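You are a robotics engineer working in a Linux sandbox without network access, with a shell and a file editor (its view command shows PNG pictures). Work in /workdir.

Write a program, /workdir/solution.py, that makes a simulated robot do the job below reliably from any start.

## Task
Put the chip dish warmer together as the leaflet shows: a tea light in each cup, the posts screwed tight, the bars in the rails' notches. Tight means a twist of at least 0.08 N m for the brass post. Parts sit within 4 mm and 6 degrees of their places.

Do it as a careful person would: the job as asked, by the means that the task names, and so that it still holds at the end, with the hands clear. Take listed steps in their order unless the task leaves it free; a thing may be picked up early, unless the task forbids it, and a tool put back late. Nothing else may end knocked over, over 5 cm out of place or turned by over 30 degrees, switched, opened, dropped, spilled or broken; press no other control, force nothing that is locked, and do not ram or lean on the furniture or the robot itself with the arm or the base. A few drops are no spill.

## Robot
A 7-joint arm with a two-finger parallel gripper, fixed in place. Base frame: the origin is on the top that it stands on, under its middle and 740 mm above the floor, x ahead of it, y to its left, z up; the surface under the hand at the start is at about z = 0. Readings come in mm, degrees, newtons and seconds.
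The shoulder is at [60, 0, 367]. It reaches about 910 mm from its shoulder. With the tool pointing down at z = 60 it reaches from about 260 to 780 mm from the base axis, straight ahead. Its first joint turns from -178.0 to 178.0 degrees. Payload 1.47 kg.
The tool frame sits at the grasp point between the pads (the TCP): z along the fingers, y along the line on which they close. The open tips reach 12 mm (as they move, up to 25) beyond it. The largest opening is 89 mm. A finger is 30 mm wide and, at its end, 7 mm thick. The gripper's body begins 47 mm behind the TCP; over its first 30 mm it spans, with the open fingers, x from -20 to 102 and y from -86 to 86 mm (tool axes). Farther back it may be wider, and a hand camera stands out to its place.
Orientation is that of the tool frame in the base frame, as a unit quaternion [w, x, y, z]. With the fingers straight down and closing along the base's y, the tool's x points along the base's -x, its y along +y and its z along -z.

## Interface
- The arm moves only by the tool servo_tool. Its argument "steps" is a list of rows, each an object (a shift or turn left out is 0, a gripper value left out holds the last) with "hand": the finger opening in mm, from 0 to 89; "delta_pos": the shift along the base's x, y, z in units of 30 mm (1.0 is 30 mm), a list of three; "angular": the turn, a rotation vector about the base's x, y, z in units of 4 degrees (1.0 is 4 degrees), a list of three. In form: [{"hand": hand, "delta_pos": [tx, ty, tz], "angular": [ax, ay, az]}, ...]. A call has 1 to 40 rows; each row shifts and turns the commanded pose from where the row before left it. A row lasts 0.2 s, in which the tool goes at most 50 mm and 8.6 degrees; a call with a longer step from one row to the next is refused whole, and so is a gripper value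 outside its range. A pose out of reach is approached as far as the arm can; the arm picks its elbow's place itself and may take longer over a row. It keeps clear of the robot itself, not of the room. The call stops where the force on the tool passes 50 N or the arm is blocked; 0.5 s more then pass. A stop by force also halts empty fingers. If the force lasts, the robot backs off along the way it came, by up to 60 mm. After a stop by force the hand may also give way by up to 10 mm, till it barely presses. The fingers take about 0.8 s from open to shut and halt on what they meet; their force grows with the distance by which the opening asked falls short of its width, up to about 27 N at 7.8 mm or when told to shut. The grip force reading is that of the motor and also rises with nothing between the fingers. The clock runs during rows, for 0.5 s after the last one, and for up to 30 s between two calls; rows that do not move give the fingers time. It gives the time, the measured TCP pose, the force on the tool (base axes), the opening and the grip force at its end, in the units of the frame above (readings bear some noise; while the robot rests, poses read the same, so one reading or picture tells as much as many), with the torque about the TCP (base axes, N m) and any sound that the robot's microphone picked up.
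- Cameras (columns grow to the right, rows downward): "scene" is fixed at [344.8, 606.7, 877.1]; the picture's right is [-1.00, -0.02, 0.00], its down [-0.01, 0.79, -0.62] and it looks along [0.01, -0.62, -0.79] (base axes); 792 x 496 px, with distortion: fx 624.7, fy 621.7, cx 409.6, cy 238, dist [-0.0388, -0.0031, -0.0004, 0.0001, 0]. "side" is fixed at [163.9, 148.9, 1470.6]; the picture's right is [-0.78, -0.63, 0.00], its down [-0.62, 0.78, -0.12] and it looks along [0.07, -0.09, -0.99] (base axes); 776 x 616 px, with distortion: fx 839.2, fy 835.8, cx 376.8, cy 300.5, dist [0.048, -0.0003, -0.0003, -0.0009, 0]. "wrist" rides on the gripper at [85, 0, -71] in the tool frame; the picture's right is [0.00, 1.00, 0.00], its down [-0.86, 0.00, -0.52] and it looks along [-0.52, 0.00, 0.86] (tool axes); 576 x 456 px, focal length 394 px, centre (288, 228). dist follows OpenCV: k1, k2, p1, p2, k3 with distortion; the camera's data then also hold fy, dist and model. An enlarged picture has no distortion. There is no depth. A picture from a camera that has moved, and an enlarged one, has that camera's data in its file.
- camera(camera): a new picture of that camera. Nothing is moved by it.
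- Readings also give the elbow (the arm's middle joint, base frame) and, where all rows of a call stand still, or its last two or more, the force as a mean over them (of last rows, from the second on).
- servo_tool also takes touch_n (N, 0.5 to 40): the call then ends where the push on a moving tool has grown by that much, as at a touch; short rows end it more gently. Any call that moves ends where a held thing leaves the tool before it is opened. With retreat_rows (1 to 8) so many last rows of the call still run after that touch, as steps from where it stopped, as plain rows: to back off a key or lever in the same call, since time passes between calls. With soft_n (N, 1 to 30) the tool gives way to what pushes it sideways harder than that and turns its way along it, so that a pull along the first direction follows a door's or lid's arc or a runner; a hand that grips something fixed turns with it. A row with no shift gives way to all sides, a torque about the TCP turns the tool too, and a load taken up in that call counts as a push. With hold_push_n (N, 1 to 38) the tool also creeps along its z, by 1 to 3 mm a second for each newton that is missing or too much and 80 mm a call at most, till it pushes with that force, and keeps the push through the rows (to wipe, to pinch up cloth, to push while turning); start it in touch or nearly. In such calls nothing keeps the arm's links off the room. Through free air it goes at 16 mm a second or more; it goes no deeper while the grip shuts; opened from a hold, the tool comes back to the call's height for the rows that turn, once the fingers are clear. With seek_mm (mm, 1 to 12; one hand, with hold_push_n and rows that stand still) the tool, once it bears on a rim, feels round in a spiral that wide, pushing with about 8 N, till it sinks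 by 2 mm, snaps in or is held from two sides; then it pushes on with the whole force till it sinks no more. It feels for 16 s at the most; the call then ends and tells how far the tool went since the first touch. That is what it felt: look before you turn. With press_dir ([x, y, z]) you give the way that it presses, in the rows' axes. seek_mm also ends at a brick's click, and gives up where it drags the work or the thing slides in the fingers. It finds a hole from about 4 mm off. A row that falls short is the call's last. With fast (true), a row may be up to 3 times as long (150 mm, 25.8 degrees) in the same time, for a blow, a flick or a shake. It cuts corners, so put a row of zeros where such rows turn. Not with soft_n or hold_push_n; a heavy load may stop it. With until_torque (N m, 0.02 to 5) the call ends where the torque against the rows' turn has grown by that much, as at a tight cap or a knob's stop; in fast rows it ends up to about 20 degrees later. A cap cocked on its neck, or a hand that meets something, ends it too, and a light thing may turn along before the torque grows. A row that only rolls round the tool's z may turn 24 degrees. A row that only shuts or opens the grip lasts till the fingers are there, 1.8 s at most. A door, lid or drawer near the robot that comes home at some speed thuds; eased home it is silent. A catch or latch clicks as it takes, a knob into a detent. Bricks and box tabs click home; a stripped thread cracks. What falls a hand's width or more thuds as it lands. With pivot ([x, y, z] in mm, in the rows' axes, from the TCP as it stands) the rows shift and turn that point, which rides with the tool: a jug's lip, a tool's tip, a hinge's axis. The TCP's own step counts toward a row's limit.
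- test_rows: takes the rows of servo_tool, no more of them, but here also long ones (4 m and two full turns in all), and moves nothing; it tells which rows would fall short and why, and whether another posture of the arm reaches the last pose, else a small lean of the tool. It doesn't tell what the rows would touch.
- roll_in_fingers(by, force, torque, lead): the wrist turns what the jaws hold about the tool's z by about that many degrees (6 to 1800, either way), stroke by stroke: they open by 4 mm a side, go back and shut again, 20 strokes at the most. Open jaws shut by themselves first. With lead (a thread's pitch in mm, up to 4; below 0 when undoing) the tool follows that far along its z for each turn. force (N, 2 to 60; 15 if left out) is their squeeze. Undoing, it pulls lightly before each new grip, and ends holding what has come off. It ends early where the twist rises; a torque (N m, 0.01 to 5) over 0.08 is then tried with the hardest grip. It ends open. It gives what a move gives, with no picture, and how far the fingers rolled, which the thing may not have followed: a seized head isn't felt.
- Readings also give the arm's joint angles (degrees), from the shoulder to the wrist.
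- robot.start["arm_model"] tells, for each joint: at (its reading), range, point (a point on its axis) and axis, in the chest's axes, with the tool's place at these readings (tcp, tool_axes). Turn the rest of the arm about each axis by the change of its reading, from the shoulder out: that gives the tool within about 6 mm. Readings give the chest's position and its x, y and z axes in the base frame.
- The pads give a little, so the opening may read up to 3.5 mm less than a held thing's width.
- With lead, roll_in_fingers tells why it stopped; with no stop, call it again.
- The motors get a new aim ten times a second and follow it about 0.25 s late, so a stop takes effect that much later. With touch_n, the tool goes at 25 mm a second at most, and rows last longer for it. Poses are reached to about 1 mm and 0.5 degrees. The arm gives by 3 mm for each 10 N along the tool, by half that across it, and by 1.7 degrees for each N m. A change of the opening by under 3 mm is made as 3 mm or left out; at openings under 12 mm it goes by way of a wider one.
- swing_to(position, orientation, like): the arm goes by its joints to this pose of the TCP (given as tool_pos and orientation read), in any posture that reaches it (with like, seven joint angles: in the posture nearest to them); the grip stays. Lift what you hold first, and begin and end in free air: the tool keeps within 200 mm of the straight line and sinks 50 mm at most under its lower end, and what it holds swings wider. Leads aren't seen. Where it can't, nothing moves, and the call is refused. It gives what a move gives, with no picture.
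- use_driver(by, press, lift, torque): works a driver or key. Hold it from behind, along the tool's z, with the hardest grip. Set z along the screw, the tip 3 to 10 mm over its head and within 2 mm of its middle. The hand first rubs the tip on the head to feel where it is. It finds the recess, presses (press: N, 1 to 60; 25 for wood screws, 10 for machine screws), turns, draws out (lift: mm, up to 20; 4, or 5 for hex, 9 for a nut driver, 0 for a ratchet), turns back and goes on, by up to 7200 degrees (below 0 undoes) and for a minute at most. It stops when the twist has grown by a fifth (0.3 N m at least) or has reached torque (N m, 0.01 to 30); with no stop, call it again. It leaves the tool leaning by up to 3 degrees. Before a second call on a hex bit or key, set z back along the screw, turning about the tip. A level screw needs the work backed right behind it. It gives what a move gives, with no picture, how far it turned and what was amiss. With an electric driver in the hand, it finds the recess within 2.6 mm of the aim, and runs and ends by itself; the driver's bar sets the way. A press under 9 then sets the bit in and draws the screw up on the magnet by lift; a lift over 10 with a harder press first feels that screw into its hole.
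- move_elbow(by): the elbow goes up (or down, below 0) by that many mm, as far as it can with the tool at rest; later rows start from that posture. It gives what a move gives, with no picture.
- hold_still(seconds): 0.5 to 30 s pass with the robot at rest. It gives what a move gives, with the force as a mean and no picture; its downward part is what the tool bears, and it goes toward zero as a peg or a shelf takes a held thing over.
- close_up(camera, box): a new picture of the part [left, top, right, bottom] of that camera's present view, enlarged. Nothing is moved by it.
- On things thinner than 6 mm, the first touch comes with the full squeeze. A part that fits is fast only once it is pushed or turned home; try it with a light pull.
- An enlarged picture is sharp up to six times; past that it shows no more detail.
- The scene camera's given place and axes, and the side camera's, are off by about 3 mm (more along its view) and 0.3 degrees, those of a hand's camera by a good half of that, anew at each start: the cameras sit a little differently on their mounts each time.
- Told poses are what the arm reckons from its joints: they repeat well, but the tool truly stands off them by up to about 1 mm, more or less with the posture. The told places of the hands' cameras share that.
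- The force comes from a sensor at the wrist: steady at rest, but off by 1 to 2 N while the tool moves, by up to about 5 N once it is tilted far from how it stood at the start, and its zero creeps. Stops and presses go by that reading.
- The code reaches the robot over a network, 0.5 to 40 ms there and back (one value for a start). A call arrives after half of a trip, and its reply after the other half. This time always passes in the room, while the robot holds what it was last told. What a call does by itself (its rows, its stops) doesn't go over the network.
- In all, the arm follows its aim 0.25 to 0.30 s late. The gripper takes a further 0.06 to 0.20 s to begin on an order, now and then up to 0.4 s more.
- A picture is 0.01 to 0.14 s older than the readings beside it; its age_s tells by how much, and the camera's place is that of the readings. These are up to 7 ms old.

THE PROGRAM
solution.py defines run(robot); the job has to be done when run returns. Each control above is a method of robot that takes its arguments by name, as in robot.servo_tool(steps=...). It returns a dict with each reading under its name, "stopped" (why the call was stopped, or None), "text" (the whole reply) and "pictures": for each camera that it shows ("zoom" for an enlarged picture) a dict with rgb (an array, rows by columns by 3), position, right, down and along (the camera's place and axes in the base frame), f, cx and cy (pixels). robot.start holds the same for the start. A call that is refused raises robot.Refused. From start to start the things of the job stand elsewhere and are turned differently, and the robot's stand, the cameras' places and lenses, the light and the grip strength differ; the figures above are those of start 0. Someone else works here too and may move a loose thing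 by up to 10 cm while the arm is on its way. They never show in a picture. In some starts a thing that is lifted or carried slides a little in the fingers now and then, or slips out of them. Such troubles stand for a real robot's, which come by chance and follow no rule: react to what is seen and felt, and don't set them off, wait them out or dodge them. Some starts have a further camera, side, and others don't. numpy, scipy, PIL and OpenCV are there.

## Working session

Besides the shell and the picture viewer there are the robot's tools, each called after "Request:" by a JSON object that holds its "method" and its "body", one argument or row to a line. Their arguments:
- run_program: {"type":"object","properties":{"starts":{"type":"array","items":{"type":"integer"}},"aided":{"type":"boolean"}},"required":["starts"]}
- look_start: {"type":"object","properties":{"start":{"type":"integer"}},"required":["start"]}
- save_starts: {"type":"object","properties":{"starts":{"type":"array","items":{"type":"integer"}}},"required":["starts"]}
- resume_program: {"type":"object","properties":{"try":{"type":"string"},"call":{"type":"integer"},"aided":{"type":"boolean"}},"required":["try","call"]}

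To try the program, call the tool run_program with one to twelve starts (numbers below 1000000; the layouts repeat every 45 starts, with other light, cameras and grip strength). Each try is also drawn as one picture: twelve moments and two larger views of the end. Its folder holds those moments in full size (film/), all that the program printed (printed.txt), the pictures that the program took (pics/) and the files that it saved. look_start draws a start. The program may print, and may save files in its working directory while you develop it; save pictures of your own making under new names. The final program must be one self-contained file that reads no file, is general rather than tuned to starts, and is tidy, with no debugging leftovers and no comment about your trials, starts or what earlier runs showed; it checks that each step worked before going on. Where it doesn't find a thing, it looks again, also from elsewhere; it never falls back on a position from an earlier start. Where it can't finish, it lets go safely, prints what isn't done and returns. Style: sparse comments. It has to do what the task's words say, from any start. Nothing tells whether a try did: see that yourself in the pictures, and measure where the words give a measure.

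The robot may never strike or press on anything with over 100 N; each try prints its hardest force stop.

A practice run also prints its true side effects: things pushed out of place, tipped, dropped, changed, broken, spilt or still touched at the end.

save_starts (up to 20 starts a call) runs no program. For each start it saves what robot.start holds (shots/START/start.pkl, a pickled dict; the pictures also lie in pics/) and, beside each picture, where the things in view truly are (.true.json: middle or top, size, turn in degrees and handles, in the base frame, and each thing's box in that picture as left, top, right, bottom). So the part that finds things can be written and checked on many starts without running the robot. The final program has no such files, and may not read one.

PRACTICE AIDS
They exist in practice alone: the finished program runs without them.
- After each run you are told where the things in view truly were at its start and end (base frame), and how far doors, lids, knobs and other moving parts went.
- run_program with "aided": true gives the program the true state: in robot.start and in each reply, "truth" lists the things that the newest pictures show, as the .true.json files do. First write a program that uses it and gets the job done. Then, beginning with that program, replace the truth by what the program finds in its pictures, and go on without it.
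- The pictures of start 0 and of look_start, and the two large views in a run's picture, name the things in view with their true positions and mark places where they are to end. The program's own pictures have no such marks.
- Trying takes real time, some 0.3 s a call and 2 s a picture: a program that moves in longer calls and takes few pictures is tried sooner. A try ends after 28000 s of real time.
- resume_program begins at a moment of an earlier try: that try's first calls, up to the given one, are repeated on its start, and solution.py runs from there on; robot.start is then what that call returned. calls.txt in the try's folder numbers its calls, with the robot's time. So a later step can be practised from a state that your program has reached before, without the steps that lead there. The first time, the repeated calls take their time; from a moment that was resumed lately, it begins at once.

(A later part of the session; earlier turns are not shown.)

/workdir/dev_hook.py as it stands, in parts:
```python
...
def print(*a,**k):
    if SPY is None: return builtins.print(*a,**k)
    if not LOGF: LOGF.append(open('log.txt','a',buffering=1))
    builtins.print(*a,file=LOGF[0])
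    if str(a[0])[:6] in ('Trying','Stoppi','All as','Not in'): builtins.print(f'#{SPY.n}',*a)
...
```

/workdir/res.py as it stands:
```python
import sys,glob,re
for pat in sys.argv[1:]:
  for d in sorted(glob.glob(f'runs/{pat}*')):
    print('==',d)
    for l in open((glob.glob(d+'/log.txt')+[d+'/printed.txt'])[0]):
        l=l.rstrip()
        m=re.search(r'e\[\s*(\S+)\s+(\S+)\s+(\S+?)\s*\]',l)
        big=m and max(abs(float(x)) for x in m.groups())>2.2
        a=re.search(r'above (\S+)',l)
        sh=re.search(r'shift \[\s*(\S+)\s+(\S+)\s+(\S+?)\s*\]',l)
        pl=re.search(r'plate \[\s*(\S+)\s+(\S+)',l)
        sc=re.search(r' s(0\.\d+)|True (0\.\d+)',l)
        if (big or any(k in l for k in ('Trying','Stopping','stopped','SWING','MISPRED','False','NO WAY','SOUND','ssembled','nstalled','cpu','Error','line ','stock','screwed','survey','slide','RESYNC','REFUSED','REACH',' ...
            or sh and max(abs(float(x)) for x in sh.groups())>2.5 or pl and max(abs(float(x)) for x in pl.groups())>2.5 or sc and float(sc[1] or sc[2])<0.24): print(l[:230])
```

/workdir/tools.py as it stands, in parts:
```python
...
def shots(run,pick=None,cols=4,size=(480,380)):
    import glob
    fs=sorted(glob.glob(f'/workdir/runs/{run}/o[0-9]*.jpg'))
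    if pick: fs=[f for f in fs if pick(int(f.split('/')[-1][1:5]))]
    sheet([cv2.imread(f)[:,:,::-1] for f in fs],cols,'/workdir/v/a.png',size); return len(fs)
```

```bash
cd /workdir; ls runs/056_start126 | grep -v "^o0\|^view\|^state"; ls runs/056_start126/film | head -30; python3 res.py 056 | grep -v "SWING\|REFUSED\|screwed True\|dragged\|stock\|survey\|slide_plate" | cut -c1-200
```

```text
calls.txt
film
film.png
log.txt
pics
printed.txt
solution.py
00_0s.png
01_49s.png
02_85s.png
03_112s.png
04_145s.png
05_184s.png
06_245s.png
07_308s.png
08_384s.png
09_482s.png
10_630s.png
11_773s.png
== runs/056_start126
  #13 plate [ 3.7 -6.  -0.2] 0.23 s0.37 f0.98
  #36 plate [ 13.9 -39.7  -0.1] 19.71 s0.42 f0.99
  #104 RESYNC [ 1.1 -1.7 -0.8] [-0.3 -0.  -0.4] [ 157.  -62. -130.   86.  -66.   64.   29.]
  #323 above 3.7 F [-0.1  0.1 -2.1] J [  17.  -68. -102.  168.  -65.   56.  103.]
  #336 above 8.8 F [ 0.1  0.  -2.3] J [ 41. -56. -88. 164. -78.  58.  46.]
  #337 servo_tool stopped: stopped in row 3: it sank and bears again, or is held from two sides; the commanded pose is now the measured o [0.3, 0.5, -2.7]
  #345 load bar shift [ 0.9 -0.5  0. ] [-0.  -0.1 -0.1]  w 9.9 s0.21 f1.00
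  #373 above 5.9 F [ 0.3  0.3 -2.4] J [ 69. -32. -90. 159. -50.  42.  50.]
  #377 RESYNC [ 0.9 -3.4 -0.9] [-0.1  0.4  0.1] [ 28. -51. -62. 165. -61.  52.  42.]
All assembled.
{'camera': [75.0, 0.0, 79.0], 'servo_tool': [296.0, 748.0, 1050.0], 'swing_to': [9.0, 25.0, 22.0]} cpu 66
== runs/056_start129
  #16 MISPREDICT [-72. -28. -28. 142. -14.  64.  12.] -> [-94. -41. -11. 168. -11.  42.   8.] foreseen [-81. -43. -26. 167. -26.  45.  19.]
  #17 plate [-1.6  4.2 -0.1] 0.11 s0.39 f0.99
  #29 plate [ 11.  -39.8  -0.2] 19.39 s0.44 f0.99
  #65 RESYNC [-2.   0.7  0.5] [ 0.  -0.3  0.4] [ 127.  -49. -114.  133.  -68.   48.   46.]
  #173 above 8.1 F [ 0.2  0.6 -1.9] J [ 74. -44. -97. 168. -84.  44.  56.]
  #174 servo_tool stopped: stopped in row 3: it sank and bears again, or is held from two sides; the commanded pose is now the measured o [-0.1, -0.4, 0.0]
  #313 load bar shift [ 0.1 -0.1 -0. ] [-0.  0. -0.]  w 10.1 s0.22 f0.99
All assembled.
{'camera': [69.0, 0.0, 77.0], 'servo_tool': [266.0, 697.0, 934.0], 'swing_to': [12.0, 31.0, 25.0]} cpu 64
== runs/056_start130
  #13 plate [-5.   2.2 -0.1] 0.16 s0.39 f0.98
  #24 plate [ 10.9 -39.8  -0.2] 19.38 s0.43 f0.98
  #91 RESYNC [-1.7  1.  -0.8] [-0.3  0.2 -0.1] [ 64. -45. -95. 163. -78.  46.  19.]
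  #325 load bar shift [ 0.1 -0.1  0. ] [-0.  -0.1 -0. ]  w 9.9 s0.22 f0.99
  #343 above 7.3 F [-0.6  0.4 -1.4] J [ 43. -57. -91. 154. -68.  68.  35.]
  #347 RESYNC [-0.7 -1.1 -2.2] [-0.1  0.1  0.3] [ -1. -53. -95. 167. -80.  62.  25.]
All assembled.
{'camera': [69.0, 0.0, 79.0], 'servo_tool': [279.0, 708.0, 982.0], 'swing_to': [12.0, 34.0, 29.0]} cpu 63
== runs/056_start131
  #13 plate [-10.7  -3.9  -0.2] -0.04 s0.38 f0.99
  #24 plate [  3.5 -42.7  -0.1] 18.98 s0.43 f0.99
  #25 RESYNC [-2.   0.9 -0.6] [-0.3 -0.1  0.2] [ 116.  -65. -106.  133.  -83.   62.   48.]
  #56 RESYNC [2.1 0.6 0.7] [ 0.   0.2 -0.2] [  50.  -58. -110.  164.  -87.   36.  -29.]
  #196 MISPREDICT [ 75.  26. -45. 142.  43.  27. -46.] -> [ 140.   28. -123.  132.   25.   67.  -36.] foreseen [ 86. -27. -56. 133. -24.  66.   6.]
Trying again: the post is not where it was.
  #284 above 7.6 F [-0.2  0.5 -1.8] J [ 15. -61. -98. 168. -90.  60.  60.]
  #285 servo_tool stopped: stopped in row 3: it sank and bears again, or is held from two sides; the commanded pose is now the measured o [-0.5, 0.1, 0.8]
Trying again: the rail is not where it was.
  #356 load bar shift [ 0.3  0.1 -0. ] [ 0. -0.  0.]  w 10.1 s0.23 f0.99
All assembled.
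{'camera': [81.0, 0.0, 88.0], 'servo_tool': [295.0, 729.0, 1001.0], 'swing_to': [8.0, 17.0, 16.0]} cpu 69
== runs/056_start132
  #10 MISPREDICT [-61. -33. -26. 165. -29.  28.  20.] -> [-97. -41.  -8. 169.  -8.  42.   6.] foreseen [-78. -45. -30. 167. -30.  47.  22.]
  #22 plate [ 13.6 -38.8  -0.1] 19.2 s0.38 f0.99
Trying again: the post is not where it was.
  #336 load bar shift [-0.5  0.1  0. ] [ 0. -0.  0.]  w 10.0 s0.22 f1.00
All assembled.
{'camera': [77.0, 0.0, 80.0], 'servo_tool': [279.0, 735.0, 953.0], 'swing_to': [11.0, 35.0, 31.0]} cpu 71
== runs/056_start134
  #11 plate [ 7.6  3.4 -0.1] 0.02 s0.39 f0.99
  #35 plate [ 10.7 -40.2  -0.2] 19.32 s0.43 f0.99
  #233 plate [-0.5  0.2  0. ] -0.24 s0.23 f1.00
  #352 above 7.2 F [ 0.7  0.2 -1.8] J [ 48. -38. -86. 165. -67.  41.  51.]
  #353 servo_tool stopped: stopped in row 3: it sank and bears again, or is held from two sides; the commanded pose is now the measured o [0.5, 0.6, -2.0]
  #363 above 6.7 F [ 0.4  0.  -2. ] J [ 42. -42. -91. 156. -60.  55.  30.]
  #367 RESYNC [ 2.4  3.3 -1.5] [ 0.2 -0.4  0.5] [ -0. -39. -93. 169. -73.  48.  22.]
All assembled.
{'camera': [77.0, 0.0, 84.0], 'servo_tool': [297.0, 762.0, 1064.0], 'swing_to': [9.0, 25.0, 22.0]} cpu 64
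== runs/056_start137
  #13 plate [-5.1 -2.8 -0.1] 0.12 s0.36 f0.98
  #23 RESYNC [0.7 2.4 0.2] [-0.4 -0.1 -0.4] [ 34. -68. -66. 166. -66.  70.  48.]
  #25 plate [ -5.8 -42.   -0.1] 16.21 s0.43 f0.98
  #318 load bar shift [ 0.1 -0.3  0. ] [-0.  -0.  -0.1]  w 10.0 s0.21 f0.99
All assembled.
{'camera': [69.0, 0.0, 72.0], 'servo_tool': [275.0, 680.0, 946.0], 'swing_to': [9.0, 27.0, 22.0]} cpu 62
== runs/056_start138
  #28 plate [ 10.6 -39.7  -0.1] 18.77 s0.45 f0.98
  #46 servo_tool stopped: stopped in row 4: the held thing left the tool; the commanded pose is now the measured one [0.4, 0.3, 0.0]
Trying again: stopped in row 4: the held thing left the tool; the commanded pose is now the measured one.
  #52 seated cup False 0.12 f0.00 [-0.1  0.3  0.5] [0.1 0.1 0. ]
  #186 above 8.8 F [-0.2  0.1 -1.5] J [ 75. -43. -97. 168. -83.  44.  62.]
  #187 servo_tool stopped: stopped in row 3: it sank and bears again, or is held from two sides; the commanded pose is now the measured o [-2.3, -0.7, 1.1]
  #272 load post shift [-0.2 -0.2 19.9] [0.1 0.2 0. ]  w 22.0 s0.41 f0.91
  #286 screwed False -179:0.00 240:0.00 -240:-0.01 240:0.01 -240:-0.01 240:-0.01 -240:0.00 240:0.02 -60:0.00 [ 14. -65. -93. 168. -88.  66.  59.] elbow 487
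Trying again: the post won't tighten.
  #326 above 13.8 F [-0.8  0.3 -1.9] J [ 13. -66. -98. 170. -61.  54. 101.]
  #327 servo_tool stopped: stopped in row 3: it sank and bears again, or is held from two sides; the commanded pose is now the measured o [-0.8, 0.7, -1.9]
  #345 load bar shift [0.7 0.  0. ] [-0.  -0.1  0. ]  w 10.1 s0.23 f1.00
  #363 servo_tool stopped: stopped in row 4: the held thing left the tool; the commanded pose is now the measured one [-0.8, 0.4, 0.3]
Trying again: stopped in row 4: the held thing left the tool; the commanded pose is now the measured one.
All assembled.
{'camera': [81.0, 0.0, 83.0], 'servo_tool': [292.0, 742.0, 1008.0], 'swing_to': [9.0, 27.0, 25.0]} cpu 67
== runs/056_start139
  #13 plate [-3.  -0.3 -0.2] -0.41 s0.38 f0.98
  #26 plate [ 10.2 -40.5  -0.3] 18.57 s0.45 f0.98
  #27 RESYNC [-0.2  2.1  0.6] [-0.1 -0.1 -0.2] [ 117.  -57. -112.  127.  -73.   54.   52.]
  #249 refit post  s0.23 f0.83 s0.52 f0.93 pin 0.61
  #320 above 12.9 F [ 0.1  2.5 -0.9] J [ 14. -49. -94. 172. -46.  41.  90.]
  #321 servo_tool stopped: stopped in row 3: it sank and bears again, or is held from two sides; the commanded pose is now the measured o [-1.0, 0.5, -1.3]
  #341 load bar shift [ 0.1  0.1 -0. ] [0. 0. 0.]  w 10.1 s0.23 f1.00
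All assembled.
{'camera': [73.0, 0.0, 71.0], 'servo_tool': [292.0, 739.0, 996.0], 'swing_to': [12.0, 33.0, 26.0]} cpu 66
== runs/056_start145
  #12 MISPREDICT [-63. -29. -24. 164. -25.  26.  17.] -> [-95. -38. -11. 167. -10.  41.   8.] foreseen [-79. -41. -28. 166. -27.  44.  19.]
  #13 plate [ 6.3  9.6 -0.2] -0.12 s0.40 f0.98
  #26 plate [  8.5 -39.9  -0.1] 18.29 s0.43 f0.98
  #84 RESYNC [-0.6  2.2 -0.4] [0.1 0.  0.2] [ 128.  -53. -123.  112.  -59.   51.   37.]
  #345 RESYNC [-0.3  0.3 -2.1] [ 0.   0.1 -0. ] [ -10.  -60. -109.  136.  -80.   57.  -28.]
  #360 load bar shift [0. 0. 0.] [0. 0. 0.]  w 16.1 s0.22 f1.00
All assembled.
{'camera': [76.0, 0.0, 84.0], 'servo_tool': [286.0, 745.0, 970.0], 'swing_to': [8.0, 33.0, 26.0]} cpu 77
== runs/056_start146
  #15 plate [ 5.1  6.8 -0.1] 0.21 s0.38 f0.98
  #28 plate [ 11.5 -39.2  -0.2] 19.63 s0.42 f0.98
  #108 MISPREDICT [ 80. -30. -34. 142. -18.  65.  16.] -> [ 40.  53.   1. 153.  -2. -76.  -2.] foreseen [ 24.  55.  15. 153.  -0. -76. -17.]
  #319 load bar shift [ 0.7 -0.3  0. ] [-0.  -0.  -0.1]  w 9.9 s0.23 f1.00
All assembled.
{'camera': [69.0, 0.0, 75.0], 'servo_tool': [275.0, 686.0, 923.0], 'swing_to': [10.0, 27.0, 26.0]} cpu 64
== runs/056_start147
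  #13 plate [-9.3 -3.5 -0.2] -0.12 s0.34 f0.98
  #24 plate [ 14.3 -38.8  -0.2] 19.5 s0.40 f0.98
  #62 RESYNC [-0.3  2.1  0.4] [-0.3 -0.1 -0.1] [ 119.  -62. -111.  117.  -72.   63.   46.]
  #104 MISPREDICT [121.  33. -79. 160. 107.  25. -76.] -> [ 108.  -43.  -55.  139.  127.  -61. -121.] foreseen [ 155.   58. -138.  158.   48.   59.  -37.]
  #326 above 7.0 F [-0.2  0.5 -2. ] J [ 44. -48. -92. 154. -63.  61.  33.]
  #327 servo_tool stopped: stopped in row 3: it sank and bears again, or is held from two sides; the commanded pose is now the measured o [-0.2, 0.8, -2.1]
All assembled.
{'camera': [72.0, 0.0, 80.0], 'servo_tool': [266.0, 705.0, 931.0], 'swing_to': [7.0, 26.0, 22.0]} cpu 65
```

```bash
cd /workdir && awk '/#26[0-9] /,/#312 /' runs/056_start138/log.txt | cut -c1-230; grep -h "screwed" runs/056_*/log.txt | awk '{print $3, NF, $(NF-12), $(NF-11), $(NF-10)}' | head -60; sed -n '272,290p' runs/056_start138/calls.txt | cut -c1-200; python3 -c "
from tools import *; print(shots('056_start138',lambda n:266<=n<=310))"
```

```text
  #260 load post shift [-0.4  0.  -0.1] [ 0.  0. -0.]  w 21.3 s0.77 f0.78
  #262 above 0.7 F [-1.2  0.3  0.6] J [-29.  80.  68. 100. -56.  90.  46.]
-- #263 t=540 set down
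  #265 SWING True [-28.  60.  87.  85. -35. 116.  46.] -> [104. -56. -58. 139. -45.  83.  40.] off 5.0 4s w37
  #267 refit post  s0.53 f0.94 
  #270 picked post at [406. 189.  42.] lean 0 twist 2 w 22.0 Fz 0.3
  #272 load post shift [-0.2 -0.2 19.9] [0.1 0.2 0. ]  w 22.0 s0.41 f0.91
  #272 plate [-1.6 -0.9 -0. ] 0.32 s0.56 f0.99
  #277 above -0.6 F [ 0.4  0.6 -3.1] J [ 14. -61. -93. 168. -86.  62.  59.]
  #286 screwed False -179:0.00 240:0.00 -240:-0.01 240:0.01 -240:-0.01 240:-0.01 -240:0.00 240:0.02 -60:0.00 [ 14. -65. -93. 168. -88.  66.  59.] elbow 487
Trying again: the post won't tighten.
  #291 plate [ 1.2  0.4 -0. ] 0.1 s0.50 f0.98
  stock [('rai', 169, -379, 18), ('rai', 123, -334, 18), ('bar', 20, -269, 18), ('bar', -19, -309, 18), ('bar', 60, -229, 18), ('bar', 100, -190, 18), ('pos', 198, -182, 53)]
-- #291 t=607 recover
  #293 refit post  s0.46 f0.82 
  #300 screwed True -184:0.01 240:-0.09!J-12 6:0.11 6:0.13 6:0.18 59:0.01 [  17.  -63. -101.  167.  -94.   61.   64.] elbow 491
  #302 seated post True 0.47 f0.83 [-0.2 -0.3  0. ] [-0.3  0.  -0.1] 
  #304 refit rail  s0.48 f0.61 
  #306 picked rail at [ 123. -334.   18.] lean -0 twist -56 w 22.0 Fz -1.8
  #308 load rail shift [ 0.6 -0.  -0. ] [-0.  -0.1  0. ]  w 22.0 s0.34 f0.31
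  #308 plate [ 0.6 -0.9  0. ] -0.07 s0.71 f0.98
  #313 above 0.8 F [-0.1  0.7 -1.7] J [ 62. -50. -99. 153. -76.  51. 142.]
  #315 seated rail True 0.46 f0.59 [-0.3 -0.4  0.8] [-0.2  0.   0.1] 
-- #315 t=649 insert
  #317 refit rail  s0.45 f0.40 
  #319 picked rail at [ 169. -379.   18.] lean -30 twist -60 w 22.0 Fz -2.1
  #321 load rail shift [2.1 0.  2.4] [-0.1 -0.3 -0.2]  w 22.0 s0.34 f0.12
  #321 plate [ 0.8 -0.2  0. ] -0.17 s0.78 f0.98
  #326 above 13.8 F [-0.8  0.3 -1.9] J [ 13. -66. -98. 170. -61.  54. 101.]
  #327 servo_tool stopped: stopped in row 3: it sank and bears again, or is held from two sides; the commanded pose is now the measured o [-0.8, 0.7, -1.9]
  #329 seated rail True 0.47 f0.55 [-0.  -0.6 -0. ] [-0.3 -0.3  0.1] 
-- #329 t=683 insert
  #331 refit bar  s0.54 f0.96 
  #333 picked bar at [  20. -269.   18.] lean 0 twist 53 w 10.1 Fz -2.0
  #335 load bar shift [ 0.7 -0.   0. ] [-0. -0.  0.]  w 10.1 s0.26 f1.00
  #335 plate [-1.6  0.8  0. ] 0.15 s0.48 f0.98
  #337 above 0.5 F [-0.3  0.3 -1.8] J [ 42. -49. -90. 164. -76.  50.  46.]
  #339 seated bar True 0.30 f0.99 [-0.4 -0.3  0.3] [ 0.2 -0.5 -0.3] 
-- #339 t=700 insert
  #341 refit bar  s0.56 f0.96 
  #343 picked bar at [ -20. -309.   18.] lean -0 twist 59 w 10.1 Fz -1.9
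  #345 load bar shift [0.7 0.  0. ] [-0.  -0.1  0. ]  w 10.1 s0.23 f1.00
  #345 plate [ 0.  -0.1 -0. ] -0.1 s0.48 f0.98
  #347 above 0.9 F [-0.4  0.6 -1.9] J [ 50. -28. -86. 166. -61.  32.  48.]
  #349 seated bar True 0.36 f0.99 [-1.3 -0.9  1.4] [ 0.6  0.3 -0. ] 
-- #349 t=718 insert
  #351 refit bar  s0.57 f0.96 
  #353 picked bar at [  60. -230.   18.] lean -10 twist 45 w 10.1 Fz -1.9
  #355 load bar shift [-0. -0.  0.] [-0.  -0.2 -0. ]  w 10.1 s0.35 f0.99
  #355 plate [-0.2  0.3  0. ] -0.04 s0.72 f0.98
  #357 above 0.6 F [-0.7  0.7 -1.6] J [ 44. -46. -93. 155. -63.  58.  32.]
  #359 seated bar True 0.28 f0.99 [-0.3 -0.9  0.5] [ 0.2 -0.4 -0.2] 
-- #359 t=734 insert
  #361 refit bar  s0.53 f0.97 
  #363 servo_tool stopped: stopped in row 4: the held thing left the tool; the commanded pose is now the measured one [-0.8, 0.4, 0.3]
Trying again: stopped in row 4: the held thing left the tool; the commanded pose is now the measured one.
  #369 plate [ 0.5 -1.  -0. ] 0.25 s0.40 f0.98
  stock [('bar', 100, -189, 18)]
-- #369 t=748 recover
  #371 refit bar  s0.55 f0.96 
  #373 picked bar at [ 100. -190.   18.] lean -10 twist 32 w 10.1 Fz -2.0
  #375 load bar shift [-0.   0.1  0.1] [ 0.  -0.2  0. ]  w 10.1 s0.40 f0.98
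  #375 plate [-0.1  1.2  0. ] -0.1 s0.72 f0.98
  #377 above 0.4 F [-0.7  1.1 -1.5] J [ 71. -13. -88. 160. -21.  32.  29.]
  #379 seated bar True 0.38 f0.98 [-0.6  0.1  0.4] [ 0.2 -0.3 -0.1] 
-- #379 t=766 insert
  #381 plate [ 0.2 -1.1 -0. ] 0.09 s0.43 f0.97
  #381 seated bar True 0.38 f0.98 [0.5 0.1 0.6] [ 0.4  0.1 -0.4] 
  #381 seated bar True 0.33 f0.97 [-0.6 -0.7  0.2] [-0.3 -0.6 -0. ] 
  #381 seated bar True 0.40 f0.97 [0.9 0.1 0.1] [ 1.6 -0.4 -0.4] 
  #381 seated bar True 0.39 f0.97 [ 0.  -0.1  0.3] [-0.8 -0.4 -0.2] 
All assembled.
{'camera': [81.0, 0.0, 83.0], 'servo_tool': [292.0, 742.0, 1008.0], 'swing_to': [9.0, 27.0, 25.0]} cpu 67
True 27 6:0.13 6:0.30 -59:-0.01
True 27 6:0.12 6:0.37 58:-0.01
True 27 6:0.13 6:0.30 47:-0.01
True 27 6:0.11 6:0.42 52:-0.01
True 26 6:0.13 6:0.16 6:0.33
True 27 6:0.15 6:0.40 58:0.01
True 26 6:0.12 6:0.10 6:0.34
True 26 6:0.14 6:0.17 61:0.00
True 28 6:0.13 6:0.20 36:0.00
True 27 6:0.12 6:0.32 39:-0.01
True 26 6:0.12 6:0.27 50:-0.01
True 28 6:0.13 6:0.30 50:0.00
True 27 6:0.11 6:0.26 53:0.00
True 27 6:0.10 6:0.25 48:0.00
True 25 240:-0.12!J-16 6:0.12 6:0.30
True 30 6:0.16 6:0.32 41:0.01
True 26 6:0.11 6:0.09 6:0.37
True 27 6:0.12 6:0.32 51:0.00
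True 26 6:0.11 6:0.19 44:-0.01
True 26 6:0.11 6:0.27 67:-0.02
True 26 6:0.10 6:0.12 6:0.19
True 29 6:0.09 6:0.28 27:0.00
True 27 6:0.11 6:0.27 54:0.00
True 27 6:0.15 6:0.22 44:0.01
True 27 6:0.14 6:0.19 44:0.01
True 27 6:0.10 6:0.27 52:-0.01
True 27 6:0.14 6:0.29 40:0.00
True 26 6:0.14 6:0.18 62:0.01
True 28 6:0.16 6:0.26 39:-0.01
True 27 6:0.12 6:0.35 56:-0.01
True 26 6:0.11 6:0.12 6:0.29
False 22 -240:0.00 240:0.02 -60:0.00
True 19 6:0.13 6:0.18 59:0.01
True 26 6:0.11 6:0.13 6:0.33
True 27 6:0.13 6:0.24 42:-0.01
True 27 6:0.12 6:0.12 6:0.27
True 26 6:0.10 6:0.25 42:0.01
True 25 240:-0.01!J-10 6:0.11 6:0.27
True 29 6:0.15 6:0.36 43:0.00
True 28 6:0.15 6:0.29 42:-0.01
True 28 6:0.13 6:0.18 45:-0.02
True 27 6:0.15 6:0.20 60:0.01
True 29 6:0.08 6:0.25 36:0.01
True 26 6:0.13 6:0.20 59:0.00
True 26 6:0.13 6:0.31 49:0.02
True 26 6:0.11 6:0.11 6:0.31
True 27 6:0.12 6:0.24 54:0.00
True 26 6:0.14 6:0.12 6:0.30
True 26 6:0.11 6:0.18 48:0.00
272 557.5 s camera
273 558.3 s servo_tool
274 559.1 s servo_tool
275 559.8 s servo_tool
276 560.6 s servo_tool
277 562.8 s servo_tool
278 565.8 s servo_tool
279 571.1 s servo_tool
280 574.9 s servo_tool
281 580.2 s servo_tool
282 583.8 s servo_tool
283 590.1 s servo_tool
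284 593.8 s servo_tool
285 599.4 s servo_tool
286 602.0 s servo_tool
287 603.9 s servo_tool
288 605.3 s servo_tool
289 605.3 s camera
290 607.1 s servo_tool
8
```

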